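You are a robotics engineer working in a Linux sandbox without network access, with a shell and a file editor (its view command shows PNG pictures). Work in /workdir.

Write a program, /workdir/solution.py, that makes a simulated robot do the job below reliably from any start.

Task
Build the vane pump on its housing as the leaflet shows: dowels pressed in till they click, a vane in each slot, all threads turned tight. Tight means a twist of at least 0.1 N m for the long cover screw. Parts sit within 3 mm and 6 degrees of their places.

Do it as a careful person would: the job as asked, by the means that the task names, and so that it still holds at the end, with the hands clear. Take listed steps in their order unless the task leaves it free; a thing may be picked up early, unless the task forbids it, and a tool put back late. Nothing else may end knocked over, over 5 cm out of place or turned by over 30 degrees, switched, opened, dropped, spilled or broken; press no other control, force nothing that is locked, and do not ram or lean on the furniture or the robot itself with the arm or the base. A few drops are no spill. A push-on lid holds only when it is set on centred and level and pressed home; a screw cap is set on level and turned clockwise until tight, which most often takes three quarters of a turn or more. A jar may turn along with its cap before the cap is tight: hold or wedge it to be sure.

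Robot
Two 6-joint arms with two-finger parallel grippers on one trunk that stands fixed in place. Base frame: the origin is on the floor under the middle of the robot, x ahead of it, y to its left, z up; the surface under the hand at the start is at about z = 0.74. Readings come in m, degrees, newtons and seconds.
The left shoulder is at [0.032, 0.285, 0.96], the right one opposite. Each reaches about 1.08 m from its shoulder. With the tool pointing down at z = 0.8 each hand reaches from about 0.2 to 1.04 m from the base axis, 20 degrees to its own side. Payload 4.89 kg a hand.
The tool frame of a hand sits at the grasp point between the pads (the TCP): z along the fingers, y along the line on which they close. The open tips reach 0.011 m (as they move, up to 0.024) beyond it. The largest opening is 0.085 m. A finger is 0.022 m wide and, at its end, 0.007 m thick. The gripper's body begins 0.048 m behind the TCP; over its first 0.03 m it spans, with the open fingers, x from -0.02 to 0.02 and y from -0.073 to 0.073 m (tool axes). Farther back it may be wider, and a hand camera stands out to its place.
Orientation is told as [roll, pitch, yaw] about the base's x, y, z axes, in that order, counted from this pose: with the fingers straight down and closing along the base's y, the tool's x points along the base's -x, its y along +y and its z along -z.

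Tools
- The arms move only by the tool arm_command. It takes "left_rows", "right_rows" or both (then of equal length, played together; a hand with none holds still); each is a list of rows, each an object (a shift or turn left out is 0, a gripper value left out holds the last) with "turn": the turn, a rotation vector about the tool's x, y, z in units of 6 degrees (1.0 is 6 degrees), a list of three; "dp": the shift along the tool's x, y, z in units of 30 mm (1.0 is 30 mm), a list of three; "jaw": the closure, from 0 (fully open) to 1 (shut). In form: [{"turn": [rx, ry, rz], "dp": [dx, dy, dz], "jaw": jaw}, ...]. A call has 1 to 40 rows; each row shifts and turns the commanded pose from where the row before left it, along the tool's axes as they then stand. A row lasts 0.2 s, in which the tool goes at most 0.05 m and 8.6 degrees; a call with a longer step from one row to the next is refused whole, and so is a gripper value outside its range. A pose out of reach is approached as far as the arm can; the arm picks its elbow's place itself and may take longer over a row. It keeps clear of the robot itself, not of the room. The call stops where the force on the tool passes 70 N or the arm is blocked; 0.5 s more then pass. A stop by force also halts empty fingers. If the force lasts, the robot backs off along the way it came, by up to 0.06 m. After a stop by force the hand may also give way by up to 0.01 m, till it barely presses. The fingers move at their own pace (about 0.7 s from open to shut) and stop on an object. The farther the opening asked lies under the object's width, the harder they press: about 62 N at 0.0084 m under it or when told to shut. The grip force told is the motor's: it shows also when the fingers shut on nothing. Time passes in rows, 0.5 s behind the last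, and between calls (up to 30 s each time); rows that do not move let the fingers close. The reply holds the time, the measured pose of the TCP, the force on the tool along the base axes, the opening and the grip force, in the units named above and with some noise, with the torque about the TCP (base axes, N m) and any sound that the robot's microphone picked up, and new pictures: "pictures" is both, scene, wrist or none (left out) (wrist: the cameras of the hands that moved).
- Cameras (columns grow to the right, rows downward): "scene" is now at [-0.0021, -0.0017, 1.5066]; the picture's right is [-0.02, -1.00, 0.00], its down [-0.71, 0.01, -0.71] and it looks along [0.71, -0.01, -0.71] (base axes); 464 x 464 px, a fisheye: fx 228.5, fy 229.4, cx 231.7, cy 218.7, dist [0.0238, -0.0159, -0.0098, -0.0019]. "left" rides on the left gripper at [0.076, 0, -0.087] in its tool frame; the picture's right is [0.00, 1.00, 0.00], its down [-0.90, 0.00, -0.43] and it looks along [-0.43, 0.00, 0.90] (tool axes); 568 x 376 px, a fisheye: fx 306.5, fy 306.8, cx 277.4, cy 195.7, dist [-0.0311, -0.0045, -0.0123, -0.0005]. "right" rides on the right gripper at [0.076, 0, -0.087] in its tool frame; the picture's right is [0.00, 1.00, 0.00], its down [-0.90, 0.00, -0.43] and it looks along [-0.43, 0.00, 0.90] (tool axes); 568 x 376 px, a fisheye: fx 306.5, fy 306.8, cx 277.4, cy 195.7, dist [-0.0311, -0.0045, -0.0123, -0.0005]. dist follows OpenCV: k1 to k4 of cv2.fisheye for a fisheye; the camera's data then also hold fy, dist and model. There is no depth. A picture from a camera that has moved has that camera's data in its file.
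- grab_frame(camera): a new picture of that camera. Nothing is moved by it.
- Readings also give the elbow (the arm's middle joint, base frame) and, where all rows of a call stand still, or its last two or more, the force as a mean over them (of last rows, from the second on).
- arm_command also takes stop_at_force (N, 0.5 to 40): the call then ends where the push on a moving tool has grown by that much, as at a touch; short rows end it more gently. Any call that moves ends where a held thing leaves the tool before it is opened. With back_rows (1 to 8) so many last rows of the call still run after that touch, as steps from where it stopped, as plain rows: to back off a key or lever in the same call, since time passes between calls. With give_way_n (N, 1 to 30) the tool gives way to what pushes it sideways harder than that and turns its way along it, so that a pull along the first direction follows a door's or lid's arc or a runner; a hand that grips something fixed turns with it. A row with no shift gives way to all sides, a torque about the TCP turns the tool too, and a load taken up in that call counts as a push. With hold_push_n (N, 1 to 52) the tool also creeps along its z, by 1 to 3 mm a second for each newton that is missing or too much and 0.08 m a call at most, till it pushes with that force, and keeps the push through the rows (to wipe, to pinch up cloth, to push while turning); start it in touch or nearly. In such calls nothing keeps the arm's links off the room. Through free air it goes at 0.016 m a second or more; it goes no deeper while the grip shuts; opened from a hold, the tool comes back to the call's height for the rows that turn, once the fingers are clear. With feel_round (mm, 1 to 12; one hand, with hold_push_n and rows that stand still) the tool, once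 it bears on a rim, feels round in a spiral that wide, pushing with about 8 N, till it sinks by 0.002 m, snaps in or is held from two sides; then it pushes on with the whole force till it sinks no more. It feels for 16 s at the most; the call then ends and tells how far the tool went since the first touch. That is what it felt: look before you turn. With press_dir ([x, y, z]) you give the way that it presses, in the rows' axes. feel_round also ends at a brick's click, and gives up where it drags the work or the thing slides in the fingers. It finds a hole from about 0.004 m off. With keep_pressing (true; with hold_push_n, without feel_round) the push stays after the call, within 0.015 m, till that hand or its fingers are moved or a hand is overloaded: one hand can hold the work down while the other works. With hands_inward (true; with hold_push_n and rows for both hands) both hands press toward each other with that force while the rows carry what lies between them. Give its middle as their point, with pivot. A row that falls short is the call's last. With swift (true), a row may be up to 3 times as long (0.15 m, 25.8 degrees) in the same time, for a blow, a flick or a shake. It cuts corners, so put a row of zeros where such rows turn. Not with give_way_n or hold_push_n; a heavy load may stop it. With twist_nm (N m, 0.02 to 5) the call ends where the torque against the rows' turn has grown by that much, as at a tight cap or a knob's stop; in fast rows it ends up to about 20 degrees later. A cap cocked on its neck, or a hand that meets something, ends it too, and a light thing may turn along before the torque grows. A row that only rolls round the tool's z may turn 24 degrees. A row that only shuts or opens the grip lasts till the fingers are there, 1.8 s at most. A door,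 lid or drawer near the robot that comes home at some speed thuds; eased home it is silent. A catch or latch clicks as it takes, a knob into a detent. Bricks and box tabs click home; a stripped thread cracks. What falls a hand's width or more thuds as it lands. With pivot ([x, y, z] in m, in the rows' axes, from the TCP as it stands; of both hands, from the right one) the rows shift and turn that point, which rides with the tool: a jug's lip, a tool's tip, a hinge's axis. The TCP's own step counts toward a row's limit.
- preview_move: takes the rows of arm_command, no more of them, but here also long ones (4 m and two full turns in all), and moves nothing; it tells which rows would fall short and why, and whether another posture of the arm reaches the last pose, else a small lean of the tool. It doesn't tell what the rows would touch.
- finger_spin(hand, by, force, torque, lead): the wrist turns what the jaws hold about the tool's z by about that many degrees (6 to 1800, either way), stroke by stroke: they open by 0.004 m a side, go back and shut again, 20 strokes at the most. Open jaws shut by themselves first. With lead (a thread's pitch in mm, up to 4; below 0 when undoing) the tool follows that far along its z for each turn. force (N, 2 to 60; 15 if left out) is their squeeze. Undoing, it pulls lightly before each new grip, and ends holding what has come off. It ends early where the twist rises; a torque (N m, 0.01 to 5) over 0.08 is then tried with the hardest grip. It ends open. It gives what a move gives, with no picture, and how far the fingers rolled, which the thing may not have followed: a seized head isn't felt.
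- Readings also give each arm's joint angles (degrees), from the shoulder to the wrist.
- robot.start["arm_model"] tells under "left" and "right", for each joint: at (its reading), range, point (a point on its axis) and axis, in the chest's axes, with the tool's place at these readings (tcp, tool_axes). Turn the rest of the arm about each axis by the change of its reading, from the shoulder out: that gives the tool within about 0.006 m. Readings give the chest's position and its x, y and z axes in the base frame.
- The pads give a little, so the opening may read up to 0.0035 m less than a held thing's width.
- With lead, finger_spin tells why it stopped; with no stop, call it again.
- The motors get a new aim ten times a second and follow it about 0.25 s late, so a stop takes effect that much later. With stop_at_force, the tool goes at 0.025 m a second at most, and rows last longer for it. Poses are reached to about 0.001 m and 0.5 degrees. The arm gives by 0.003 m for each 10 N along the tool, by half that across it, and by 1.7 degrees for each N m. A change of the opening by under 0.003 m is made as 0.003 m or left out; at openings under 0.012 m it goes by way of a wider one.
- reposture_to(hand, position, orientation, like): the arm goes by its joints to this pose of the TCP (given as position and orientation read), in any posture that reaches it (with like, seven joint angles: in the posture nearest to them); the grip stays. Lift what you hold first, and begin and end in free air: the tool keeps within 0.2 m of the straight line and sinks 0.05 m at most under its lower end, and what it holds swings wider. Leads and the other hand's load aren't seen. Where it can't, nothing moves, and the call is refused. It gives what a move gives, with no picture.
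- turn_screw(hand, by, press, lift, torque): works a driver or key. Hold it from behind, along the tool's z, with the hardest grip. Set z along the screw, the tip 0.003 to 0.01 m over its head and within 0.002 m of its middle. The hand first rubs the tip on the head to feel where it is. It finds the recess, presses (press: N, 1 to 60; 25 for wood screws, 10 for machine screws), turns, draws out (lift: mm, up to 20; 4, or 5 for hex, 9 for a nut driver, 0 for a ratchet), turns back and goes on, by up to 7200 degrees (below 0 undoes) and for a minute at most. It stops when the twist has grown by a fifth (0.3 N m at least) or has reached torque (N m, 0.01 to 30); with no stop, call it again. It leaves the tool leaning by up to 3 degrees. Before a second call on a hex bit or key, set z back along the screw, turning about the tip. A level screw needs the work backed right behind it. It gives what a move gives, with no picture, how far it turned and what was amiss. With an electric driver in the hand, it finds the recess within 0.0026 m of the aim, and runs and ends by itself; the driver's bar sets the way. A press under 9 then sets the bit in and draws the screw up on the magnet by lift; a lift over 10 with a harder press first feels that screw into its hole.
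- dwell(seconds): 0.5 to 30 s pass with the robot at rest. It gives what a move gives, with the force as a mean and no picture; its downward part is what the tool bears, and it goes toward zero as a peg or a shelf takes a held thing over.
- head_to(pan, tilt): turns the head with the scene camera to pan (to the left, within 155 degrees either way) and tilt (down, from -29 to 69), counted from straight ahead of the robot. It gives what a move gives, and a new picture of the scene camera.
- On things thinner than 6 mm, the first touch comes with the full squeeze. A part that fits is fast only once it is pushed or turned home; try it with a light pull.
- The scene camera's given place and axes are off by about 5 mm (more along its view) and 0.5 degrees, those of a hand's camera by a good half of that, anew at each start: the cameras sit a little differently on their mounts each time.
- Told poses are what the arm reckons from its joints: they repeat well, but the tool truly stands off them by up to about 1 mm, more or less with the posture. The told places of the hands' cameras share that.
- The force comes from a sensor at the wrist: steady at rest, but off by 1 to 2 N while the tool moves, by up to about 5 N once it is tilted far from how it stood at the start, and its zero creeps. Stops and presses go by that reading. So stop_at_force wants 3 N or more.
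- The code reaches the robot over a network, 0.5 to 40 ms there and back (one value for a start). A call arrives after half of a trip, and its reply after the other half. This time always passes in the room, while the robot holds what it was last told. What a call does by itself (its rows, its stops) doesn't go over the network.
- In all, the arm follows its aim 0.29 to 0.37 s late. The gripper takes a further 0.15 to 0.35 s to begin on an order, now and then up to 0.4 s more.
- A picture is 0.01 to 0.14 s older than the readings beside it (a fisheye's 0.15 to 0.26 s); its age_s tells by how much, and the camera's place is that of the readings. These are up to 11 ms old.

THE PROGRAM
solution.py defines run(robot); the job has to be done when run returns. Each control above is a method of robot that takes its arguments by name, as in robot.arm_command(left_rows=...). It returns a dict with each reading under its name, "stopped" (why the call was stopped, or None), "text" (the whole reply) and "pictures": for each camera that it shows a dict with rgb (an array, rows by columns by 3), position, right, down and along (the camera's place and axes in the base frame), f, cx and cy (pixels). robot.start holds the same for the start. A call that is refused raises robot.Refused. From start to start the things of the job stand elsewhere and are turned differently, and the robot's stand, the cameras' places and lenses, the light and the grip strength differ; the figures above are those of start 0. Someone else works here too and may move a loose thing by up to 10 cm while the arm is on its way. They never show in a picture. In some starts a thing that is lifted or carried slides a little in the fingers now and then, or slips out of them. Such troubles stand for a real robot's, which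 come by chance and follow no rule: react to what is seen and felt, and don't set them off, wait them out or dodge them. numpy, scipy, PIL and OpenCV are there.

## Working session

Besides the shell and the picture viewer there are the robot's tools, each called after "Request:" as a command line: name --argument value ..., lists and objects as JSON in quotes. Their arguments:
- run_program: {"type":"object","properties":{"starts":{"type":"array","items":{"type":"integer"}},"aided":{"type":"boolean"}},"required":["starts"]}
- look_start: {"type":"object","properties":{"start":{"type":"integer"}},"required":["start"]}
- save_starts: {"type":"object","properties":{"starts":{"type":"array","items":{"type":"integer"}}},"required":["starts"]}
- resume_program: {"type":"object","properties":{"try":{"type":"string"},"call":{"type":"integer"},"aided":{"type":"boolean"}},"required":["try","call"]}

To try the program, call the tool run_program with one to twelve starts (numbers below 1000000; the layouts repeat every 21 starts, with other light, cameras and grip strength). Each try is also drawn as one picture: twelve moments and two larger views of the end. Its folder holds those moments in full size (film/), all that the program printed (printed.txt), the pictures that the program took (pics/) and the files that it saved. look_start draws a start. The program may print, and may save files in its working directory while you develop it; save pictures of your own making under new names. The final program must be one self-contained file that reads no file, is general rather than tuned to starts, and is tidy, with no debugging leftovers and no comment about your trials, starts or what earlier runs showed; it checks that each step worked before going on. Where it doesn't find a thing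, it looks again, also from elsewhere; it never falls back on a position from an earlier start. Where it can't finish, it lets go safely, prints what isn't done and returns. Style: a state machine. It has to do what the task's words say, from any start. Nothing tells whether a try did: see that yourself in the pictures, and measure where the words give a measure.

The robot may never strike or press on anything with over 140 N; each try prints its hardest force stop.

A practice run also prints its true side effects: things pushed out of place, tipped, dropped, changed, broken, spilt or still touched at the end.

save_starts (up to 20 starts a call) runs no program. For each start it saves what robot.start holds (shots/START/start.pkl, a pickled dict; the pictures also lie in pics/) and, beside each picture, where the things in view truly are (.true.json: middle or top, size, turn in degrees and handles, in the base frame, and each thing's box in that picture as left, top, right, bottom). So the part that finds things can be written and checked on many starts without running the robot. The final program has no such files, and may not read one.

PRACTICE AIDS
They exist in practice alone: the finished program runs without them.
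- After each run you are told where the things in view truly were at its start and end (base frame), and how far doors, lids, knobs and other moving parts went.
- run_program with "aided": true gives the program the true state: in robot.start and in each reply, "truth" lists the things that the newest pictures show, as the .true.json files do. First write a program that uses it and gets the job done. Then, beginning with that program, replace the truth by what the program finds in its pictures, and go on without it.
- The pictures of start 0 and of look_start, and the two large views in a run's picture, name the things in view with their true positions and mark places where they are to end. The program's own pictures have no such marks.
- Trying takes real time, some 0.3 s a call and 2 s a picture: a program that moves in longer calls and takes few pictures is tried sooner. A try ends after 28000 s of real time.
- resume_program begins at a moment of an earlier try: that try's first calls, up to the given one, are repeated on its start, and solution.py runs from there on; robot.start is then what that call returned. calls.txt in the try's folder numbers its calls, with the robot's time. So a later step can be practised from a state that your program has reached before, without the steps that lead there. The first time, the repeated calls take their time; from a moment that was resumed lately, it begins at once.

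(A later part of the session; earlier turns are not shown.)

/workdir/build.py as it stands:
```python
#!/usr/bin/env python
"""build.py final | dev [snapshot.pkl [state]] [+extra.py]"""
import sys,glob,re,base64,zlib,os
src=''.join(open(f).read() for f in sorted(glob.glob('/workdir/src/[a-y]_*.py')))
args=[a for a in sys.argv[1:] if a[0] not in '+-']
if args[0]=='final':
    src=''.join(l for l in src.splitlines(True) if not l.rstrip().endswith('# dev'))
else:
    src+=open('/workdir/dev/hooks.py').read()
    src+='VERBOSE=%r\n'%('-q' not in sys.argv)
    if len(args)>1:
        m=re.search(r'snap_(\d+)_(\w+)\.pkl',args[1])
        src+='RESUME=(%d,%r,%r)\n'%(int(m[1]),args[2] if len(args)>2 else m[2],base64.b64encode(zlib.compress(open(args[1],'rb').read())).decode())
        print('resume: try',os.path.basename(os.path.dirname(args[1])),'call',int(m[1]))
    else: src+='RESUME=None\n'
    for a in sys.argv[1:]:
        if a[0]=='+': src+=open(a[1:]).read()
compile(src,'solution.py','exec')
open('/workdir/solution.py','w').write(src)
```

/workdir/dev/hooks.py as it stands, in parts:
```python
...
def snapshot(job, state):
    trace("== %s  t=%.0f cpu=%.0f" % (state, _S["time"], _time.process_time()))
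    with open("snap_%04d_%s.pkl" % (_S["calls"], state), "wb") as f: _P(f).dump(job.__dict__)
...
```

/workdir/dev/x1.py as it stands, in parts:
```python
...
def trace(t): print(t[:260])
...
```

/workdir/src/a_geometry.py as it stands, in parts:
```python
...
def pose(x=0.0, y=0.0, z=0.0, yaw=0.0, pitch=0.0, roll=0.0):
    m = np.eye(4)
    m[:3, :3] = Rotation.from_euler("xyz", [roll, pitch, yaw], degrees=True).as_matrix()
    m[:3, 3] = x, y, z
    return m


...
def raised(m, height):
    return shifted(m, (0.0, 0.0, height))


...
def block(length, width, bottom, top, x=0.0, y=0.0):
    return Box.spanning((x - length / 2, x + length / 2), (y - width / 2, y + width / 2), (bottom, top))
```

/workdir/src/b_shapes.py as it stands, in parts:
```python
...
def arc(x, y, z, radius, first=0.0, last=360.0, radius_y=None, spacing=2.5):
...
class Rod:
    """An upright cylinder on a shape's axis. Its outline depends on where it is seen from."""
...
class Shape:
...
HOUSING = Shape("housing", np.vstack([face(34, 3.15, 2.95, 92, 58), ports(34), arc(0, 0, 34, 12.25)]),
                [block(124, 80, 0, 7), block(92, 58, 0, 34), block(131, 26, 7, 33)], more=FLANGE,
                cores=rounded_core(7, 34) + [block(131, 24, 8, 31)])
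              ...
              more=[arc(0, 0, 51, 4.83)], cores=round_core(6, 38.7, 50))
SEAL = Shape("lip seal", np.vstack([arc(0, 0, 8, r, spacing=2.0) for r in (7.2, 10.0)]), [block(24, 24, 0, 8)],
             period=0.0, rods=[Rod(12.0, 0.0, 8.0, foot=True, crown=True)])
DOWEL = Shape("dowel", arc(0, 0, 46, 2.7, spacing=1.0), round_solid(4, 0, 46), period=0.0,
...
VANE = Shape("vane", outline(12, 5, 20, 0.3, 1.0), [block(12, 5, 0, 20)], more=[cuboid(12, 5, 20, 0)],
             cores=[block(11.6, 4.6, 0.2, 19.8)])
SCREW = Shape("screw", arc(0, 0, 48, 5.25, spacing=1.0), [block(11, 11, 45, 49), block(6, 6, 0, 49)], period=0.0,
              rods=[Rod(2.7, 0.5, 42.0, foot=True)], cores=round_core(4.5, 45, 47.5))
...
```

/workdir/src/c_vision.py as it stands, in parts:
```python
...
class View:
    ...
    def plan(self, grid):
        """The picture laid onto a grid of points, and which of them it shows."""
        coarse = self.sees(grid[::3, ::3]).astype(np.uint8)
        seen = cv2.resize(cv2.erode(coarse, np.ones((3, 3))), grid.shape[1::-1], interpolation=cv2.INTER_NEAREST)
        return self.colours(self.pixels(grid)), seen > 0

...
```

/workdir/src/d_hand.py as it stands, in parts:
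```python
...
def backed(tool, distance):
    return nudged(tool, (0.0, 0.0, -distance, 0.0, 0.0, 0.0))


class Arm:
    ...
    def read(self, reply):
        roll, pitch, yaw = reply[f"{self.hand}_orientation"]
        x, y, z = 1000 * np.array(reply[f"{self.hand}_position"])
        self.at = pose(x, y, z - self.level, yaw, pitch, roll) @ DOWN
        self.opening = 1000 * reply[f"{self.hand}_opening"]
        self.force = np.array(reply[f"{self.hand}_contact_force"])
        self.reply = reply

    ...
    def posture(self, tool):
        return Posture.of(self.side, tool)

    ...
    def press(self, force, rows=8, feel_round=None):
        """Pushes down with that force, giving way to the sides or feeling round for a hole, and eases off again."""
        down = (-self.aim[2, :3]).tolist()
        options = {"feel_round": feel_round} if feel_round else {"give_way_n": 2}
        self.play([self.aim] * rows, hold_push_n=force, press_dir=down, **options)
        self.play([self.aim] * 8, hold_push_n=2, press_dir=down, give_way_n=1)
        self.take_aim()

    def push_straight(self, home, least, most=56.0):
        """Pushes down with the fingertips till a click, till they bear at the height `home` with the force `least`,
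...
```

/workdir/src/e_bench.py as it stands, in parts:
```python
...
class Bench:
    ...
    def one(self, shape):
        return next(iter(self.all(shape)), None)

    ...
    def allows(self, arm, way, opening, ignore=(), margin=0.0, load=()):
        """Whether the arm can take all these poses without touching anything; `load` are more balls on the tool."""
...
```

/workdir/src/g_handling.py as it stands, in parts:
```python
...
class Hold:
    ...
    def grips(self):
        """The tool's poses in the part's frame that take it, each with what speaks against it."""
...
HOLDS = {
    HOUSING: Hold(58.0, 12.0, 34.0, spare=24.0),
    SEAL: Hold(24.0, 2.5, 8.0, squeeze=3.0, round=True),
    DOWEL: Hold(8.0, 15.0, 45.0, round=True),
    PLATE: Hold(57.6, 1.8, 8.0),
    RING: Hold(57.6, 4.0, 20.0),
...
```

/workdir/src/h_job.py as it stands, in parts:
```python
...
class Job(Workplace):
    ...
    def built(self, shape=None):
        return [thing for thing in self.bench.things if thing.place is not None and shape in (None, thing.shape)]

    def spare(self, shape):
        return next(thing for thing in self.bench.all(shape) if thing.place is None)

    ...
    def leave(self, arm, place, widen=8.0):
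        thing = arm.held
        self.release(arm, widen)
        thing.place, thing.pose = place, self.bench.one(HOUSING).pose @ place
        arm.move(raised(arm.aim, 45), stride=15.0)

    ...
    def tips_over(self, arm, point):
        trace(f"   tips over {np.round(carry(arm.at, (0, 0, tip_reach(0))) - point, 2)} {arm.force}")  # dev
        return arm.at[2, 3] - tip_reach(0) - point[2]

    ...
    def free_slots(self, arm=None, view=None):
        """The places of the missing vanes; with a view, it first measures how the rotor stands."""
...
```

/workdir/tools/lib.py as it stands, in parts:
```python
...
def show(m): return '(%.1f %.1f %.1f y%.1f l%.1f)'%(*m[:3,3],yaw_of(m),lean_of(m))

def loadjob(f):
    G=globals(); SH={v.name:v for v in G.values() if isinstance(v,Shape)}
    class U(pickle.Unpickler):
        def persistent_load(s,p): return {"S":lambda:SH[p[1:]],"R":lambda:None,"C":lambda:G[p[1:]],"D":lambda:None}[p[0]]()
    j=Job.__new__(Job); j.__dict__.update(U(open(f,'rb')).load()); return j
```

```bash
cd /workdir; cat src/h_job.py; ls tools dev runs shots; cat tools/lib.py tools/dbg.py
```

```text
# ----------------------------------------------------------------------------------------------------- the job

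class Job(Workplace):
    """The state machine. Each state does one step, checks it and names the next."""

    def survey(self):
        groups = []
        self.park(self.arms[1])
        for arm in self.arms:
            views = []
            for x, y, pitch in ((756, 400, 0), (756, 240, 0), (756, 80, 0), (870, 80, -14), (870, 240, -14), (870, 400, -14)):
                arm.move(pose(x, y * arm.side, TABLE + 305 - 1.4 * pitch, pitch=pitch) @ DOWN, opening=FULL_OPENING)
                views.append(arm.look())
            groups.append(views)
            self.park(arm)
        found = recognise(groups, LOOSE + RACKS)
        found[DRIVER] = find_driver(sum(groups, []))
        for shape, m in found.items():
            self.bench.things.append(Thing(shape, m))
            if shape is DOWEL_RACK:
                if brightness(sum(groups, []), carry(m, [(32, 0, 23)])) > brightness(sum(groups, []), carry(m, [(-32, 0, 23)])):
                    m = self.bench.things[-1].pose = m @ pose(yaw=180)
            if shape in STOCK:
                self.bench.things += [Thing(STOCK[shape][0], m @ seat, rack=self.bench.things[-1]) for seat in STOCK[shape][1]]
            trace(f"   {shape.name} {show(m)}")  # dev
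        self.bench.chart(groups)
        self.overview = groups
        return "bring_housing"

    def shared(self, m):
        top = carry(m, (0, 0, 90))
        return max(arm.posture(aimed(DOWN, top, spot)).stretch for arm in self.arms for spot in ((45, 0, 0), (45, 0, 110)))

    def bring_housing(self):
        housing = self.bench.one(HOUSING)
        if self.shared(housing.pose) < LONGEST_STRETCH - 10:
            return "calibrate"
        outline_points = block(131, 80, 5, 5).lattice(12.0)
        spots = []
        for x, y, yaw in itertools.product(range(660, 830, 10), range(-200, 201, 10), (0, 30, -30, 60, -60, 90)):
            m = pose(x, y, TABLE, yaw)
            points = carry(m, outline_points)
            if self.bench.top[self.bench.cells(points)].min() > 15:
                room = min(box.distance(points).min() for box in self.bench.boxes([housing]))
                if room > 15 and self.shared(m) < LONGEST_STRETCH - 10:
                    spots.append((self.shared(m) - 2 * min(room, 45) + 0.2 * abs(yaw), len(spots), m))
        arm, grip, goal = self.plan(housing, [m for _, _, spot in sorted(spots)[:1] for m in turned_alike(HOUSING, spot)])
        self.take(arm, housing, grip)
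        self.set_down(arm, goal)
        return "calibrate"

    def calibrate(self):
        housing = self.bench.one(HOUSING)
        for arm in sorted(self.arms, key=lambda arm: apart(arm.at, housing.pose)):
            top = carry(housing.pose, (0, 0, 34))
            heading = arm.posture(aimed(DOWN, top, (0, 0, 0))).heading
            views = []
            for turn, pitch, spot in ((0, 0, (0, 0, 190)), (0, 0, (-20, 0, 100)), (0, 0, (45, 0, 130)),
                                      (-45, 0, (0, -50, 170)), (-90, 0, (30, 25, 90)), (45, 0, (0, 50, 170)),
                                      (90, 0, (30, -25, 90)), (150, 0, (20, 0, 110))):
                for m in self.vantage(arm, top, pose(yaw=heading + turn, pitch=pitch) @ DOWN, [spot]):
                    self.travel(arm, m, FULL_OPENING)
                    views.append(arm.look())
                    if len(views) == 1:
                        self.locate(arm, housing, views[0], within=25.0)
            boxes = self.in_the_way(arm, housing)
            housing.pose = levelled(find_mount(views, HOUSING, housing.pose, boxes).pose)
            across = min(turned_alike(HOUSING, housing.pose), key=lambda m: abs(wrapped(yaw_of(m) - heading)))
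            self.travel(arm, across @ pose(-25, 0, 34 + tip_reach(0) + 8) @ DOWN, 0.0)
            arm.feel((0, 0, -16), force=4.0, stride=1.0)
            error = arm.at[2, 3] - tip_reach(0) - TABLE - 34
            trace(f"   touch {error:.2f} F {arm.force} {arm.reply['stopped']}")  # dev
            arm.move(raised(arm.aim, 30))
            for m in [view.told for view in views] + [arm.aim]:
                m[2, 3] -= error
            arm.level += error
            arm.read(arm.reply)
            housing.pose[2, 3] = TABLE
            match = fit(views, HOUSING, housing.pose, play=(5, 5, 0.1, 0.2, 0.2, 5), reaches=(3, 2, 1.5), boxes=boxes, calibrate=True)
            housing.pose, arm.calibrated = levelled(match.pose), True
            trace(f"   {arm.hand} mount {np.round(arm.mount, 2)} {show(match.pose)} support {match.support:.2f} views {len(views)}")  # dev
            trace("      " + " ".join(str(np.round(step_between(housing.pose, _fit([view], HOUSING, housing.pose, boxes=boxes).pose)[:2], 2)) for view in views))  # dev
        for thing in self.bench.things:
            if thing.rack is None and thing is not housing:
                m = search_near(sum(self.overview, []), thing.shape, thing.pose, 12.0)
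                self.bench.shift(thing, thing.pose if m is None else m)
                trace(f"   {thing.shape.name} {show(thing.pose)}")  # dev
        self.overview = None
        return "seal"

    # ------------------------------------------------------------------------------------------ the pump so far

    def built(self, shape=None):
        return [thing for thing in self.bench.things if thing.place is not None and shape in (None, thing.shape)]

    def spare(self, shape):
        return next(thing for thing in self.bench.all(shape) if thing.place is None)

    def measure_stack(self, arm, view, reaches=(6, 4, 2, 1.5)):
        housing = self.bench.one(HOUSING)
        layers = [thing for thing in self.built() if thing.shape in (PLATE, RING, COVER)]
        shape = HOUSING
        if layers:
            shape = Shape("stack", edges_at(layers[-1].place, layers[-1].shape.edges), HOUSING.solids, more=FLANGE, cores=HOUSING.cores)
        match = fit([view], shape, housing.pose, reaches=reaches, boxes=self.in_the_way(arm, housing))
        trace(f"   stack {np.round(step_between(housing.pose, match.pose), 2)}")  # dev
        if match.support < 0.4 or match.seen < 0.3:
            return False
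        self.bench.shift(housing, match.pose)
        return True

    def height(self):
        """Of the pump's upper face, as far as it is built."""
        return max([34.0] + [thing.place[2, 3] + thing.shape.face[0, 2] for thing in self.built() if thing.shape in (PLATE, RING, COVER)])

    def sight_stack(self, arm, orientation):
        housing, height = self.bench.one(HOUSING), self.height()
        wide = arm.held and arm.held.shape.radius > 30
        for m in self.vantage(arm, carry(housing.pose, (0, 0, height)), orientation, CLOSE_LOOKS[1:] if wide else CLOSE_LOOKS):
            self.travel(arm, m)
            view = self.look(arm)
            if self.measure_stack(arm, view):
                return view
        raise Setback("the pump is not where it was")

    def bring(self, thing, places, entry, lift=0.0):
        """Takes the thing and holds it over that one of the places which suits the arm. `entry` is how high over its
        place it first meets the pump, `lift` how high over it the fingers let go."""
        housing = self.bench.one(HOUSING)
        arm, grip, goal = self.plan(thing, [raised(housing.pose @ place, lift) for place in places])
        place = inverse(housing.pose) @ raised(goal, -lift)
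        trace(f"   plan {arm.hand} take {show(thing.pose @ grip @ DOWN)} put {show(goal @ grip @ DOWN)}")  # dev
        self.take(arm, thing, grip)
        view = self.sight_stack(arm, goal @ grip)
        self.check_grip(arm, view)
        if thing.shape is VANE:
            place = min(self.free_slots(arm, view), key=lambda m: apart(m, place))
        self.travel(arm, raised(housing.pose @ place, max(entry + 10, self.height() + 8 - place[2, 3])) @ thing.grip)
        self.check_grip(arm, self.look(arm))
        return arm, place

    def over(self, arm, place):
        """How far the held thing still is over its place."""
        step = step_between(self.bench.one(HOUSING).pose @ place, arm.at @ inverse(arm.held.grip))
        trace(f"   over {np.round(step, 2)} F {arm.force} T {arm.reply[arm.hand + '_wrist_torque']} open {arm.opening:.1f}")  # dev
        return step[2]

    def lower(self, arm, place, entry, rest, force):
        """Feels the held thing into the pump till it is `rest` over its place, trying round about where it catches."""
        goal = self.bench.one(HOUSING).pose @ place @ arm.held.grip
        for attempt in range(7):
            aside = min(attempt, 1) * np.array([np.cos(2.4 * attempt), np.sin(2.4 * attempt), 0.0])
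            arm.settle(raised(shifted(goal, 0.8 * aside), entry + 3))
            arm.feel((0, 0, rest - entry - 4.5), force=min(force, 6.0), stride=1.5)
            if self.over(arm, place) > rest + 1.0:
                arm.press(force)
            if self.over(arm, place) < rest + 1.0:
                return
            arm.move(raised(arm.aim, entry + 3 - self.over(arm, place)), stride=5.0)
        raise Setback(f"the {arm.held.shape.name} does not go in")

    def leave(self, arm, place, widen=8.0):
        thing = arm.held
        self.release(arm, widen)
        thing.place, thing.pose = place, self.bench.one(HOUSING).pose @ place
        arm.move(raised(arm.aim, 45), stride=15.0)

    def touch(self, arm, point, above):
        """Sets the shut fingertips on the pump over that point; tells how far over it they meet something."""
        upright = pose(yaw=yaw_of(arm.aim @ DOWN)) @ DOWN
        hover = aimed(upright, point, (0, 0, tip_reach(0) + above))
        self.travel(arm, raised(hover, 10), 0.0)
        arm.settle(hover, within=0.6)
        arm.feel((0, 0, -above - 3), force=4.0, stride=1.2)
        return self.tips_over(arm, point)

    def tips_over(self, arm, point):
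        trace(f"   tips over {np.round(carry(arm.at, (0, 0, tip_reach(0))) - point, 2)} {arm.force}")  # dev
        return arm.at[2, 3] - tip_reach(0) - point[2]

    def seal(self):
        seal = self.spare(SEAL)
        arm, place = self.bring(seal, turned_alike(SEAL, pose(0, 0, 26)), 8.0, lift=6.0)
        arm.settle(raised(self.bench.one(HOUSING).pose @ place, 11) @ seal.grip)
        arm.feel((0, 0, -5.5), force=3.5, stride=0.7)
        self.over(arm, place)
        self.leave(arm, place)
        top = carry(seal.pose, (0, 0, 8))
        self.touch(arm, top, 12.0)
        left = arm.push_straight(top[2], 25.0)
        trace(f"   seal left {left:.2f}")  # dev
        arm.move(raised(arm.aim, 40))
        return "dowel"

    def dowel(self):
        dowel = self.spare(DOWEL)
        x, y = DOWEL_HOLES[len(self.built(DOWEL))]
        arm, place = self.bring(dowel, turned_alike(DOWEL, pose(x, y, 24)), 10.0, lift=4.0)
        clicks = arm.clicks
        self.lower(arm, place, 10.0, 7.0, 14.0)
        if arm.clicks == clicks:
            arm.press(24)
            self.over(arm, place)
        self.leave(arm, place)
        top = carry(dowel.pose, (0, 0, 46))
        if arm.clicks == clicks:
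            self.touch(arm, top, 10.0)
            left = arm.push_straight(top[2], 56.0)
            trace(f"   dowel left {left:.2f}")  # dev
            arm.move(raised(arm.aim, 30))
        return "dowel" if len(self.built(DOWEL)) < 2 else "plate"

    def layer(self, shape, height, entry):
        arm, place = self.bring(self.spare(shape), turned_alike(shape, pose(0, 0, height)), entry)
        self.lower(arm, place, entry, 0.0, 10.0)
        self.leave(arm, place)
        return arm

    def plate(self):
        self.layer(PLATE, 34.0, 36.0)
        return "ring"

    def ring(self):
        self.layer(RING, 42.0, 28.0)
        return "rotor"

    def rotor(self):
        arm = self.layer(ROTOR, 23.0, 20.0)
        self.free_slots(arm, self.sight_stack(arm, arm.aim))
        return "vane"

    def free_slots(self, arm=None, view=None):
        """The places of the missing vanes; with a view, it first measures how the rotor stands."""
        housing, rotor = self.bench.one(HOUSING), self.bench.one(ROTOR)
        if view:
            boxes = self.in_the_way(arm, *self.built(), housing)
            match = fit([view], ROTOR, rotor.pose, play=(1, 1, 0.3, 0.05, 0.05, 10), reaches=(4, 3, 2, 1.5), boxes=boxes)
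            trace(f"   rotor {np.round(step_between(rotor.pose, match.pose), 2)}")  # dev
            rotor.pose = pose(*match.pose[:2, 3], rotor.pose[2, 3], yaw_of(match.pose))
            rotor.place = inverse(housing.pose) @ rotor.pose
        slots = [m @ pose(15.0, 0, 19) for m in turned_alike(ROTOR, rotor.place)]
        return [slot for slot in slots if all(apart(slot, vane.place) > 7 for vane in self.built(VANE))]

    def vane(self):
        vane = self.spare(VANE)
        arm, place = self.bring(vane, self.free_slots(), 20.0, lift=10.0)
        self.lower(arm, place, 20.0, 10.0, 5.0)
        self.leave(arm, place)
        return "vane" if len(self.built(VANE)) < 6 else "cover"

    def cover(self):
        self.layer(COVER, 62.0, 12.0)
        return "screw"

    def screw(self):
        screw = self.spare(SCREW)
        x, y = SCREW_HOLES[len(self.built(SCREW))]
        arm, place = self.bring(screw, turned_alike(SCREW, pose(x, y, 27)), 45.0, lift=7.0)
        self.lower(arm, place, 45.0, 7.0, 6.0)
        snapshot(self, "inserted")  # dev
        return "done"

    def run(self, state="survey"):
        while state != "done":
            snapshot(self, state)  # dev
            state = getattr(self, state)()
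        snapshot(self, state)  # dev


def run(robot):
    Job(robot).run()
dev:
base.py
hooks.py
x0.py
x1.py

runs:
002_start1
003_start0
004_start0
005_start0
006_start0
007_start0
008_start0
008_start1
008_start10
008_start11
008_start2
008_start3
008_start4
008_start5
008_start6
008_start7
008_start8
008_start9
009_start0
010_start0
011_start0
012_start0
013_start0
014_start0
015_start0
016_start0
017_start0
018_start0
019_start0
020_start0
021_start0
022_start0
023_start0
023_start1
023_start2
023_start3
024_start0
025_start3

shots:
0
1
10
11
12
13
14
15
16
17
18
19
2
3
4
5
6
7
8
9

tools:
ba1.py
ba2.py
cam.py
cands.pkl
dbg.py
edge.py
kin.py
lib.py
mont.py
o2.py
t1.py
t2.py
t3.py
t4.py
t5.py
t6.py
t7.py
t8.py
t9.py
truth.py
import glob,pickle,time,sys
trace=lambda *a,**k: None
_src=''.join(open(f).read() for f in sorted(glob.glob('/workdir/src/[a-y]_*.py')))
exec(compile(_src,'lib','exec'),globals())
CAM_IN_TOOL=np.eye(4); CAM_IN_TOOL[:3,:3]=np.array([[0,1,0],[-.9043,0,-.427],[-.427,0,.9043]]).T; CAM_IN_TOOL[:3,3]=76,0,-87
def loadview(f,mount=None,opening=85.2):
    r=pickle.load(open(f,'rb')); p=list(r['pictures'].values())[0]
    v=View(p,told_place(p),np.zeros(6) if mount is None else mount,[])
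    v.tool=v.told@inverse(CAM_IN_TOOL); v.screens=[b.at(v.tool) for b in fingers(opening,2.0)]
    v.truth=r.get('truth'); return v
def overlay(v,items,S=2,crop=None,flip=True):
    im=cv2.resize(v.rgb.clip(0,255).astype(np.uint8)[:,:,::-1],None,fx=S,fy=S,interpolation=cv2.INTER_CUBIC)
    allq=[]
    for shape,m in items:
        P=carry(m,shape.seen_from(carry(inverse(m),v.frame[:3,3]))[:,:3]); ok=v.sees(P,[c.at(m) for c in shape.cores]); q=v.pixels(P); allq.append(q)
        for p,o in zip(q,ok):
            if np.abs(p).max()<2000: cv2.circle(im,tuple(np.round(((p+.5)*S-.5)*16).astype(int)),13,(0,0,255) if o else (255,0,255),-1,cv2.LINE_AA,4)
    if crop:
        c=np.vstack(allq).mean(0)*S; w,h=crop
        x0=int(np.clip(c[0]-w/2,0,im.shape[1]-w)); y0=int(np.clip(c[1]-h/2,0,im.shape[0]-h)); im=im[y0:y0+h,x0:x0+w]
    return im[::-1,::-1].copy() if flip else im
def tile(ims,cols,out):
    ims=list(ims)
    while len(ims)%cols: ims.append(ims[0]*0)
    cv2.imwrite(out,np.vstack([np.hstack(ims[i:i+cols]) for i in range(0,len(ims),cols)]))
def show(m): return '(%.1f %.1f %.1f y%.1f l%.1f)'%(*m[:3,3],yaw_of(m),lean_of(m))

def loadjob(f):
    G=globals(); SH={v.name:v for v in G.values() if isinstance(v,Shape)}
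    class U(pickle.Unpickler):
        def persistent_load(s,p): return {"S":lambda:SH[p[1:]],"R":lambda:None,"C":lambda:G[p[1:]],"D":lambda:None}[p[0]]()
    j=Job.__new__(Job); j.__dict__.update(U(open(f,'rb')).load()); return j
"""dbg.py run i j k ... [S=4] [W=280] : overlays fits"""
from lib import *
import json,os
_J={}
def getpic(run,told):
    if run not in _J: _J[run]=[(f,json.load(open(f))) for f in sorted(glob.glob('/workdir/runs/%s/pics/*t.json'%run)) if 'true' not in f]
    f,p=min(_J[run],key=lambda e: size(np.array(e[1]['position'][:2])*1000-told[:2,3])+0.05*abs(e[1]['position'][2]*1000-told[2,3])+100*size(np.array(e[1]['right'])-told[:3,0]))
    p=dict(p); p['rgb']=cv2.imread(f[:-5]+'.png')[:,:,::-1].copy(); p['dist']=np.array(p['dist']); return p
def offset(run):
    import re
    m=re.search(r'RESUME=\((\d+)',open('/workdir/runs/%s/solution.py'%run).read()); return int(m[1]) if m else 0
def load(run,i,F=None):
    f=(F or pickle.load(open('/workdir/runs/%s/fits.pkl'%run,'rb')))[i]; vs=[]
    for d in f['views']:
        v=View(getpic(run,d['told']),d['told'],d['mount'],[Box(*b) for b in d['screens']]); vs.append(v)
    s=f['shape']; sh=Shape(s['name'],s['face'],[Box(*b) for b in s['solids']],s['period'],s['more'],[Rod(**r) for r in s['rods']],[Box(*b) for b in s['cores']])
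    k=dict(f['k'])
    if 'boxes' in k: k['boxes']=[Box(*b) for b in k['boxes']]
    return f,vs,sh,k
def pair(v,sh,m,boxes,S,W,label='',dots=True):
    im=cv2.resize((255*(v.rgb.clip(0,255)/255)**0.75).astype(np.uint8)[:,:,::-1],None,fx=S,fy=S,interpolation=cv2.INTER_CUBIC)
    P=carry(m,sh.seen_from(carry(inverse(m),v.frame[:3,3]))[:,:3]); ok=v.sees(P,[c.at(m) for c in sh.cores]+list(boxes)); q=v.pixels(P)
    if dots:
      for p,o in zip(q,ok):
        if o: cv2.circle(im,tuple(np.round(((p+.5)*S-.5)*16).astype(int)),12,(0,0,255) if sh.name!='lip seal' else (0,255,0),-1,cv2.LINE_AA,4)
    c=q.mean(0)*S; x0=int(np.clip(c[0]-W/2,0,im.shape[1]-W)); y0=int(np.clip(c[1]-W/2,0,im.shape[0]-W))
    im=im[y0:y0+W,x0:x0+W][::-1,::-1].copy(); cv2.putText(im,label,(3,12),0,.45,(0,255,255)); return im
if __name__=='__main__':
    o=dict(S='0',W='280',C='4',D='1'); o.update(a.split('=') for a in sys.argv[2:] if '=' in a); ims=[]
    for a in sys.argv[2:]:
        if '=' in a: continue
        run=sys.argv[1]
        if ':' in a: run,a=a.split(':')
        run=os.path.basename(glob.glob('/workdir/runs/%s*'%run)[0])
        f,vs,sh,k=load(run,int(a)); v=vs[-1]; W=int(o['W'])
        q=v.pixels(carry(f['pose'],sh.seen_from(np.array([99,0,99.]))[:,:3])); S=float(o['S']) or float(np.clip(W/1.25/np.ptp(q,axis=0).max(),W/376,6))
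        ims.append(pair(v,sh,f['pose'],k.get('boxes',()),S,W,'%s %s %.2f'%(a,sh.name,f['support']),o['D']=='1'))
    tile(ims,min(int(o['C']),len(ims)),'/workdir/view/a.png')
```

View /workdir/start0/pics/000_scene.png

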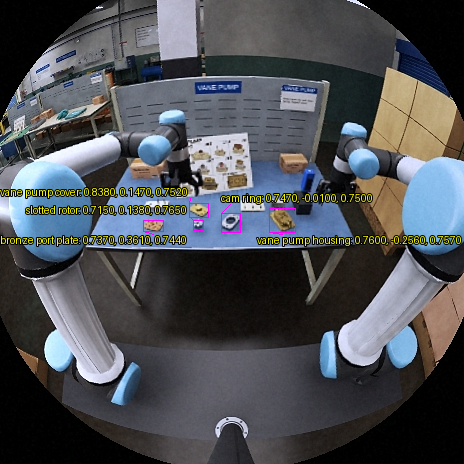

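```bash
cd /workdir; for r in 023_start0 023_start1 023_start3; do echo $r; ls runs/$r | grep snap | tr '\n' ' '; echo; tail -n 12 runs/$r/printed.txt | cut -c1-220; done; cat dev/x1.py
```

```text
023_start0
snap_0000_survey.pkl snap_0027_bring_housing.pkl snap_0039_calibrate.pkl snap_0078_seal.pkl snap_0116_dowel.pkl snap_0150_dowel.pkl snap_0185_plate.pkl 
  File "solution.py", line 1321, in run
    state = getattr(self, state)()
  File "solution.py", line 1275, in plate
    self.layer(PLATE, 34.0, 36.0)
    ~~~~~~~~~~^^^^^^^^^^^^^^^^^^^
  File "solution.py", line 1270, in layer
    self.lower(arm, place, entry, 0.0, 10.0)
    ~~~~~~~~~~^^^^^^^^^^^^^^^^^^^^^^^^^^^^^^
  File "solution.py", line 1215, in lower
    raise Setback(f"the {arm.held.shape.name} does not go in")
<run_path>.Setback: the port plate does not go in

023_start1
snap_0000_survey.pkl snap_0027_bring_housing.pkl snap_0027_calibrate.pkl snap_0066_seal.pkl snap_0096_dowel.pkl snap_0130_dowel.pkl snap_0162_plate.pkl snap_0183_ring.pkl snap_0199_rotor.pkl snap_0223_vane.pkl snap_0243_vane.pkl snap_0262_vane.pkl snap_0278_vane.pkl snap_0297_vane.pkl snap_0316_vane.pkl 
    job.__init__(robot); job.run()
                         ~~~~~~~^^
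  File "solution.py", line 1321, in run
    state = getattr(self, state)()
  File "solution.py", line 1301, in vane
    arm, place = self.bring(vane, self.free_slots(), 20.0, lift=10.0)
                 ~~~~~~~~~~^^^^^^^^^^^^^^^^^^^^^^^^^^^^^^^^^^^^^^^^^^
  File "solution.py", line 1185, in bring
    arm, grip, goal = self.plan(thing, [raised(housing.pose @ place, lift) for place in places])
    ^^^^^^^^^^^^^^^
TypeError: cannot unpack non-iterable NoneType object

023_start3
snap_0000_survey.pkl snap_0027_bring_housing.pkl snap_0040_calibrate.pkl snap_0079_seal.pkl snap_0113_dowel.pkl snap_0148_dowel.pkl snap_0171_plate.pkl 
  File "solution.py", line 1321, in run
    state = getattr(self, state)()
  File "solution.py", line 1275, in plate
    self.layer(PLATE, 34.0, 36.0)
    ~~~~~~~~~~^^^^^^^^^^^^^^^^^^^
  File "solution.py", line 1270, in layer
    self.lower(arm, place, entry, 0.0, 10.0)
    ~~~~~~~~~~^^^^^^^^^^^^^^^^^^^^^^^^^^^^^^
  File "solution.py", line 1215, in lower
    raise Setback(f"the {arm.held.shape.name} does not go in")
<run_path>.Setback: the port plate does not go in

def tr(name):
    return [ (np.round(1000*np.array(t['centre'])).tolist(), t['yaw'], t['tilt']) for t in (_S['truth'] or []) if name in t['name']]
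def trace(t): print(t[:260])
def run(robot):
    robot=_Robot(robot); arm=Arm.__new__(Arm); arm.robot,arm.hand,arm.side,arm.level,arm.clicks=robot,'left',1,0,0; arm.read(robot.start); arm.take_aim()
    p0=arm.at
    def lk(t): robot.grab_frame(camera='left'); print(t,np.round(arm.at[:3,3]-p0[:3,3],1),arm.force,tr('seal'),tr('housing'))
    lk('start')
    arm.press(25,feel_round=2); lk('round')
    arm.press(40); lk('press')
    arm.move(raised(arm.aim,30)); lk('up')
```

```bash
cd /workdir; ls view pics start0 start0/pics shots/0 | head -80; cat shots/0/pics/*scene.true.json 2>/dev/null | head -60
```

```text
pics:

shots/0:
pics
start.pkl

start0:
pics

start0/pics:
000_left.json
000_left.png
000_right.json
000_right.png
000_scene.json
000_scene.png

view:
a.png
b.png
{"time_s": 0.0, "things": [{"name": "vane pump housing", "centre": [0.76, -0.256, 0.757], "size": [0.13, 0.08, 0.034], "yaw": -158.0, "tilt": 0, "foot_top_z": [0.74, 0.774], "box": [269, 208, 295, 232]}, {"name": "lip seal", "centre": [0.979, 0.449, 0.744], "size": [0.024, 0.024, 0.008], "yaw": 163.0, "tilt": 0, "foot_top_z": [0.74, 0.748]}, {"name": "bronze port plate", "centre": [0.737, 0.361, 0.744], "size": [0.092, 0.058, 0.008], "yaw": -107.0, "tilt": 0, "foot_top_z": [0.74, 0.748], "box": [143, 220, 163, 231]}, {"name": "cam ring", "centre": [0.747, -0.01, 0.75], "size": [0.092, 0.058, 0.02], "yaw": -33.0, "tilt": 0, "foot_top_z": [0.74, 0.76], "box": [221, 213, 240, 232]}, {"name": "slotted rotor", "centre": [0.715, 0.138, 0.765], "size": [0.041, 0.042, 0.051], "yaw": 98.0, "tilt": 0, "foot_top_z": [0.74, 0.791], "box": [193, 220, 203, 230]}, {"name": "carbon vane", "centre": [0.84, -0.08, 0.754], "size": [0.012, 0.005, 0.02], "yaw": 0.0, "tilt": 0, "foot_top_z": [0.744, 0.764]}, {"name": "carbon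 vane", "centre": [0.84, -0.12, 0.754], "size": [0.012, 0.005, 0.02], "yaw": 0.0, "tilt": 0, "foot_top_z": [0.744, 0.764]}, {"name": "carbon vane", "centre": [0.84, -0.16, 0.754], "size": [0.012, 0.005, 0.02], "yaw": 0.0, "tilt": 0, "foot_top_z": [0.744, 0.764]}, {"name": "carbon vane", "centre": [0.88, -0.08, 0.754], "size": [0.012, 0.005, 0.02], "yaw": 0.0, "tilt": 0, "foot_top_z": [0.744, 0.764]}, {"name": "carbon vane", "centre": [0.88, -0.12, 0.754], "size": [0.012, 0.005, 0.02], "yaw": 0.0, "tilt": 0, "foot_top_z": [0.744, 0.764]}, {"name": "carbon vane", "centre": [0.88, -0.16, 0.754], "size": [0.012, 0.005, 0.02], "yaw": 0.0, "tilt": 0, "foot_top_z": [0.744, 0.764]}, {"name": "vane pump cover", "centre": [0.838, 0.147, 0.752], "size": [0.092, 0.058, 0.024], "yaw": -127.0, "tilt": 0, "foot_top_z": [0.74, 0.764], "box": [189, 203, 208, 217]}, {"name": "stepped dowel", "centre": [0.87, 0.358, 0.776], "size": [0.008, 0.008, 0.046], "yaw": -90.0, "tilt": 0, "foot_top_z": [0.753, 0.799]}, {"name": "stepped dowel", "centre": [0.87, 0.324, 0.776], "size": [0.008, 0.008, 0.046], "yaw": -90.0, "tilt": 0, "foot_top_z": [0.753, 0.799]}, {"name": "long cover screw", "centre": [0.87, -0.23, 0.768], "size": [0.011, 0.011, 0.049], "yaw": -90.0, "tilt": 0, "foot_top_z": [0.744, 0.793]}, {"name": "long cover screw", "centre": [0.87, -0.27, 0.768], "size": [0.011, 0.011, 0.049], "yaw": -90.0, "tilt": 0, "foot_top_z": [0.744, 0.793]}]}
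```

```bash
cd /workdir/tools; cat > t10.py <<'EOF'
from lib import *
j=loadjob('../runs/023_start1/snap_0316_vane.pkl')
for t in j.bench.things: print(t.shape.name,show(t.pose),None if t.place is None else show(t.place))
vane=j.spare(VANE); h=j.bench.one(HOUSING)
goals=[raised(h.pose@p,10) for p in j.free_slots()]
hold=HOLDS[VANE]
for arm in j.arms:
  for grip,cost in hold.grips():
    if cost>10: continue
    take=vane.pose@grip
    p=arm.posture(take)
    a=j.bench.allows(arm,[take,raised(take,25),raised(take,60),backed(take,70)],hold.width+hold.spare,[vane])
    for g in goals:
        q=arm.posture(g@grip)
        b=j.bench.allows(arm,[raised(g@grip,hh) for hh in (0,30,70)],hold.width+6,[vane],margin=-1)
        print(arm.hand,cost,round(p.stretch),round(p.twist),a,'|',round(q.stretch),round(q.twist),b)
EOF
python t10.py; grep -n "plan \|==" ../runs/023_start1/printed.txt | cut -c1-150
```

```text
housing (713.9 53.5 740.0 y22.8 l0.0) None
lip seal (713.9 53.5 766.0 y-22.2 l0.0) (0.0 0.0 26.0 y-45.0 l0.0)
port plate (713.9 53.5 774.0 y-157.2 l0.0) (0.0 0.0 34.0 y180.0 l0.0)
cam ring (713.9 53.5 782.0 y-157.2 l0.0) (0.0 0.0 42.0 y180.0 l0.0)
rotor (713.9 53.3 763.0 y21.8 l0.0) (-0.0 -0.2 23.0 y-1.0 l0.0)
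cover (745.7 -272.9 740.0 y145.9 l0.0) None
dowel rack (869.8 319.9 740.0 y90.0 l0.0) None
dowel (751.4 52.0 764.0 y67.8 l0.0) (34.0 -16.0 24.0 y45.0 l0.0)
dowel (676.4 55.1 764.0 y52.8 l0.0) (-34.0 16.0 24.0 y30.0 l0.0)
vane rack (859.1 -169.9 740.0 y90.1 l0.0) None
vane (700.1 47.8 782.0 y-157.3 l0.0) (-15.0 0.1 42.0 y179.8 l0.0)
vane (712.0 38.7 782.0 y-97.4 l0.0) (-7.6 -12.9 42.0 y-120.2 l0.0)
vane (702.1 62.7 782.0 y142.3 l0.0) (-7.3 13.0 42.0 y119.4 l0.0)
vane (725.8 44.4 782.0 y-37.6 l0.0) (7.4 -13.1 42.0 y-60.4 l0.0)
vane (716.1 68.2 782.0 y81.8 l0.0) (7.7 12.6 42.0 y59.0 l0.0)
vane (879.1 -209.9 744.0 y-179.9 l0.0) None
screw rack (868.5 -300.2 740.0 y90.0 l0.0) None
screw (868.5 -280.2 744.0 y90.0 l0.0) None
screw (868.5 -320.2 744.0 y90.0 l0.0) None
driver in its stand (849.2 -419.6 740.0 y0.0 l0.0) None
left 0 924 -150 False | 659 40 True
left 6 948 -151 False | 640 41 True
left 6 902 -149 False | 679 38 True
left 10 964 -151 False | 628 42 True
left 10 888 -149 False | 692 37 True
left 0 924 30 False | 659 -140 True
left 6 902 31 False | 679 -142 True
left 6 948 29 False | 640 -139 True
left 10 888 31 False | 692 -143 True
left 10 964 29 False | 628 -138 True
right 0 735 175 False | 722 -4 True
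right 6 763 175 False | 694 -5 True
right 6 707 175 False | 752 -4 True
right 10 783 175 False | 676 -5 True
right 10 690 175 False | 771 -4 True
right 0 735 -5 True | 722 176 False
right 6 707 -5 True | 752 176 False
right 6 763 -5 True | 694 175 False
right 10 690 -5 True | 771 176 False
right 10 783 -5 True | 676 175 False
1:   0 == survey  t=0 cpu=1
22:  27 == bring_housing  t=34 cpu=29
23:  27 == calibrate  t=34 cpu=29
41:  66 == seal  t=136 cpu=33
42:  66    plan left take (944.9 214.2 767.9 y0.0 l6.0) put (711.2 54.7 799.9 y-21.9 l6.0)
62:  96 == dowel  t=187 cpu=34
63:  96    plan left take (868.4 273.9 792.6 y8.8 l0.0) put (751.9 52.7 807.6 y-11.9 l0.0)
87: 130 == dowel  t=241 cpu=34
88: 130    plan left take (870.0 307.6 792.6 y10.0 l0.0) put (677.0 55.7 807.6 y-26.9 l0.0)
137: 162 == plate  t=294 cpu=35
138: 162    plan left take (781.5 337.8 761.7 y-52.8 l0.0) put (714.4 53.9 795.7 y23.2 l0.0)
166: 183 == ring  t=331 cpu=35
167: 183    plan left take (929.6 56.5 766.3 y-86.7 l18.0) put (708.7 51.8 808.3 y23.0 l18.0)
190: 199 == rotor  t=362 cpu=35
191: 199    plan left take (820.9 217.4 804.9 y-7.5 l0.0) put (714.7 54.1 827.8 y-36.8 l0.0)
223: 223 == vane  t=399 cpu=36
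224: 223    plan right take (835.6 -130.1 781.5 y-1.2 l0.0) put (697.9 46.7 829.5 y22.8 l0.0)
252: 243 == vane  t=433 cpu=36
253: 243    plan right take (836.1 -169.7 781.5 y0.0 l0.0) put (711.7 35.9 829.5 y82.9 l0.0)
280: 262 == vane  t=463 cpu=37
281: 262    plan right take (835.9 -209.9 781.5 y-0.1 l0.0) put (699.1 64.7 829.5 y-37.2 l0.0)
305: 278 == vane  t=487 cpu=37
306: 278    plan right take (875.8 -129.7 781.5 y0.3 l0.0) put (728.3 42.6 829.5 y142.6 l0.0)
333: 297 == vane  t=519 cpu=37
334: 297    plan right take (876.1 -169.6 781.5 y-0.1 l0.0) put (715.9 71.2 829.5 y-97.3 l0.0)
361: 316 == vane  t=552 cpu=38
```

```bash
cd /workdir; python - <<'EOF'
import re
p='src/b_shapes.py'; s=open(p).read()
s=s.replace('''SEAL = Shape("lip seal", np.vstack([arc(0, 0, 8, r, spacing=2.0) for r in (7.2, 10.0)]), [block(24, 24, 0, 8)],
             period=0.0, rods=[Rod(12.0, 0.0, 8.0, foot=True, crown=True)])''','''SEAL = Shape("lip seal", np.vstack([arc(0, 0, 8, r, spacing=2.0) for r in (7.0, 10.3)]), [block(24, 24, 0, 8)], period=0.0)''')
open(p,'w').write(s)
p='src/h_job.py'; s=open(p).read()
s=s.replace('''        left = arm.push_straight(top[2], 25.0)
        trace(f"   seal left {left:.2f}")  # dev
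''','''        arm.press(25, feel_round=2)
        arm.press(40)
        self.tips_over(arm, top)
''')
s=s.replace('''        vane = self.spare(VANE)
        arm, place''','''        vane = self.spare(VANE)
        if not self.plan(vane, [raised(self.bench.one(HOUSING).pose @ place, 10) for place in self.free_slots()]):
            vane.pose = vane.pose @ pose(yaw=180)
        arm, place''')
s=s.replace('''        snapshot(self, "inserted")  # dev
        return "done"
''','''        self.leave(arm, place)
        return "screw" if len(self.built(SCREW)) < 2 else "done"
''')
open(p,'w').write(s)
EOF
./build.py dev runs/023_start1/snap_0316_vane.pkl
```

```text
resume: try 023_start1 call 316
```

Request:
resume_program --try "023_start1" --call 316

```text
start 1: the program ran to its end; ended at 679 s after 73 calls; force stops 1, the hardest at 70 N; side effects: none; picture: runs/026_start1/film.png
truly, at the start (base frame, m): vane pump housing middle [0.714, 0.054, 0.757], turned 23.0 degrees; lip seal middle [0.947, 0.214, 0.744], turned -56.0 degrees; bronze port plate middle [0.783, 0.338, 0.744], turned 126.0 degrees; cam ring middle [0.931, 0.05, 0.75], turned -85.0 degrees; slotted rotor middle [0.822, 0.218, 0.765], turned 171.0 degrees; carbon vane middle [0.84, -0.13, 0.754], turned 0.0 degrees; carbon vane middle [0.84, -0.17, 0.754], turned 0.0 degrees; carbon vane middle [0.84, -0.21, 0.754], turned 0.0 degrees; carbon vane middle [0.88, -0.13, 0.754], turned 0.0 degrees; carbon vane middle [0.88, -0.17, 0.754], turned 0.0 degrees; carbon vane middle [0.88, -0.21, 0.754], turned 0.0 degrees; vane pump cover middle [0.747, -0.272, 0.752], turned -33.0 degrees; stepped dowel middle [0.87, 0.308, 0.776], turned -90.0 degrees; stepped dowel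 middle [0.87, 0.274, 0.776], turned -90.0 degrees; long cover screw middle [0.87, -0.28, 0.768], turned -90.0 degrees; long cover screw middle [0.87, -0.32, 0.768], turned -90.0 degrees
truly, at the end (base frame, m): vane pump housing middle [0.715, 0.054, 0.757], turned 23.0 degrees; lip seal middle [0.715, 0.054, 0.77], turned -78.0 degrees; bronze port plate middle [0.715, 0.054, 0.778], turned -157.0 degrees; cam ring middle [0.715, 0.054, 0.792], turned 23.0 degrees; slotted rotor middle [0.715, 0.054, 0.788], turned 142.0 degrees; carbon vane middle [0.701, 0.048, 0.792], turned 23.0 degrees; carbon vane middle [0.712, 0.038, 0.792], turned 83.0 degrees; carbon vane middle [0.703, 0.063, 0.792], turned -38.0 degrees; carbon vane middle [0.727, 0.044, 0.792], turned 143.0 degrees; carbon vane middle [0.717, 0.069, 0.792], turned -98.0 degrees; carbon vane middle [0.728, 0.059, 0.792], turned 22.0 degrees; vane pump cover middle [0.715, 0.054, 0.814], turned 23.0 degrees; stepped dowel middle [0.677, 0.055, 0.787], turned -131.0 degrees; stepped dowel middle [0.752, 0.053, 0.787], turned -112.0 degrees; long cover screw middle [0.747, 0.072, 0.798], turned -68.0 degrees; long cover screw middle [0.682, 0.036, 0.798], turned -52.0 degrees
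```

```bash
cd /workdir; cut -c1-200 runs/026_start1/log.txt | tail -70; ls runs/026_start1 | grep snap
```

```text
 316    plan right take (882.1 -209.9 781.5 y0.1 l0.0) put (730.7 60.0 829.5 y21.8 l0.0)
 318       fit#0 vane rack sup 1.00 seen 1.00
 318    locate vane rack (859.2 -170.0 739.8 y90.0 l0.0) moved [-0.08 -0.17 -0.11] sup 1.00
 320       fit#1 vane sup 0.85 seen 0.53
 320    locate vane (879.1 -209.8 744.0 y1.2 l0.0) moved [-0.18  0.27  1.22] sup 0.85
 323    settle 2 miss 0.73 [ 0.36 -0.51  0.31  0.1   0.2   0.11]
 325    gripped vane opening 4.8 off [ 0.46 -0.    0.11  0.    0.3   0.  ] F [-0.3  1.4  0.2]
 328       fit#2 stack sup 0.90 seen 0.83
 328    stack [-0.08  0.    0.18  0.01  0.01  0.23]
 328       fit#3 vane sup 0.42 seen 0.11
 328    in hand [-0.83  0.05 -0.04 -0.01 -0.19  0.  ] 0.42
 328       fit#4 rotor sup 0.98 seen 1.00
 328    rotor [ 0.08  0.13  0.03 -0.   -0.   -0.04]
 330       fit#5 vane sup 0.50 seen 0.16
 330    in hand [ 0.03  0.18 -0.   -0.05  0.    0.02] 0.50
 332    settle 1 miss 0.32 [-0.02 -0.34  1.   -0.1  -0.2  -0.2 ]
 333    over [ 0.24 -0.32  8.29  0.1  -0.2   0.19] F [0.2 0.6 0.1] T [-0.07, 0.03, -0.01] open 4.8
 333    over [ 0.24 -0.32  8.29  0.1  -0.2   0.19] F [0.2 0.6 0.1] T [-0.07, 0.03, -0.01] open 4.8
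 335 == cover  t=584 cpu=1
 335    plan right take (745.7 -272.9 761.7 y-34.1 l0.0) put (713.8 53.5 823.7 y23.1 l0.0)
 337       fit#6 cover sup 0.94 seen 1.00
 337    locate cover (746.7 -272.2 740.1 y147.2 l0.0) moved [-0.4  -1.19  1.29] sup 0.94
 339       fit#7 cover sup 0.91 seen 1.00
 339    locate cover (746.6 -272.1 740.1 y147.2 l0.0) moved [0.13 0.   0.03] sup 0.91
 339    settle 0 miss 0.51 [ 0.16 -0.48  0.17 -0.    0.   -0.11]
 341    gripped cover opening 58.0 off [ 0.55 -0.   -0.13 -0.    0.   -0.  ] F [-0.4  0.7  1.5]
 344       fit#8 stack sup 0.97 seen 0.78
 344    stack [-0.16  0.05 -0.    0.    0.    0.07]
 344       fit#9 cover sup 0.84 seen 0.90
 344    in hand [ 0.1   0.36 -0.12  0.03  0.18  0.07] 0.84
 346       fit#10 cover sup 0.91 seen 0.90
 346    in hand [ 0.1   0.37 -0.09  0.05  0.14  0.07] 0.91
 349    settle 2 miss 0.19 [ 0.08 -0.05  0.8   0.    0.2  -0.16]
 350    over [-0.87  0.09  0.7  -0.1  -0.    0.16] F [-0.8  0.5 -1.3] T [-0.04, -0.14, 0.0] open 58.0
 350    over [-0.87  0.09  0.7  -0.1  -0.    0.16] F [-0.8  0.5 -1.3] T [-0.04, -0.14, 0.0] open 58.0
 352 == screw  t=611 cpu=2
 352    plan right take (868.5 -280.2 810.6 y10.0 l0.0) put (746.1 71.7 840.6 y33.1 l0.0)
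 354       fit#11 screw rack sup 0.89 seen 1.00
 354    locate screw rack (869.5 -299.8 739.9 y90.1 l0.0) moved [ 0.35 -1.03  0.06] sup 0.89
 356       fit#12 screw sup 0.49 seen 0.55
 356    locate screw (868.1 -279.7 744.0 y90.1 l0.0) moved [0.16 1.43 0.  ] sup 0.49
 357    settle 0 miss 0.47 [ 0.41 -0.24  0.31  0.    0.    0.16]
 359    gripped screw opening 10.8 off [ 0.31 -0.    0.11  0.    0.    0.  ] F [-1.   1.2  0.5]
 362       fit#13 stack sup 0.77 seen 0.75
 362    stack [ 0.19  0.25  0.16  0.    0.01 -0.03]
 362       fit#14 screw sup 0.74 seen 0.78
 362    in hand [ 0.4  -0.13  0.02  0.09 -0.02 -0.  ] 0.74
 364       fit#15 screw sup 0.69 seen 0.78
 364    in hand [ 0.41 -0.14  0.02  0.11  0.04 -0.  ] 0.69
 369    settle 4 miss 0.28 [ 0.16 -0.18  0.7  -0.    0.1   0.01]
 370    over [ 0.04  0.86  5.8   0.12 -0.08 -0.01] F [-0.4  0.6 -0.1] T [-0.09, 0.0, 0.0] open 10.4
 370    over [ 0.04  0.86  5.8   0.12 -0.08 -0.01] F [-0.4  0.6 -0.1] T [-0.09, 0.0, 0.0] open 10.4
 372 == screw  t=647 cpu=2
 372    plan right take (869.5 -319.8 810.6 y-9.9 l0.0) put (681.3 35.6 840.6 y28.1 l0.0)
 374       fit#16 screw rack sup 0.90 seen 0.95
 374    locate screw rack (869.2 -299.3 739.9 y89.9 l0.0) moved [ 0.56  0.35 -0.14] sup 0.90
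 376       fit#17 screw sup 0.66 seen 0.56
 376    locate screw (869.4 -319.8 744.0 y89.9 l0.0) moved [-0.48 -0.29 -0.  ] sup 0.66
 377    settle 0 miss 0.56 [ 0.3   0.42 -0.09 -0.1   0.   -0.08]
 379    gripped screw opening 10.8 off [ 0.09  0.    0.11 -0.    0.   -0.  ] F [-0.1  0.3 -0.3]
 382       fit#18 stack sup 0.79 seen 0.71
 382    stack [ 0.2  -0.69  0.13  0.    0.01 -0.09]
 382       fit#19 screw sup 0.63 seen 0.79
 382    in hand [ 0.85 -0.27  0.05  0.17  0.15  0.  ] 0.63
 384       fit#20 screw sup 0.58 seen 0.79
 384    in hand [ 0.67 -0.27  0.04  0.15  0.01  0.  ] 0.58
 386    settle 1 miss 0.30 [-0.09  0.23  0.3  -0.1  -0.   -0.08]
 387    over [ 0.54 -0.37  6.2  -0.03 -0.2   0.08] F [-0.1  0.7  0.7] T [-0.1, 0.02, 0.04] open 10.4
 387    over [ 0.54 -0.37  6.2  -0.03 -0.2   0.08] F [-0.1  0.7  0.7] T [-0.1, 0.02, 0.04] open 10.4
 389 == done  t=679 cpu=3
snap_0316_vane.pkl
snap_0335_cover.pkl
snap_0352_screw.pkl
snap_0372_screw.pkl
snap_0389_done.pkl
```

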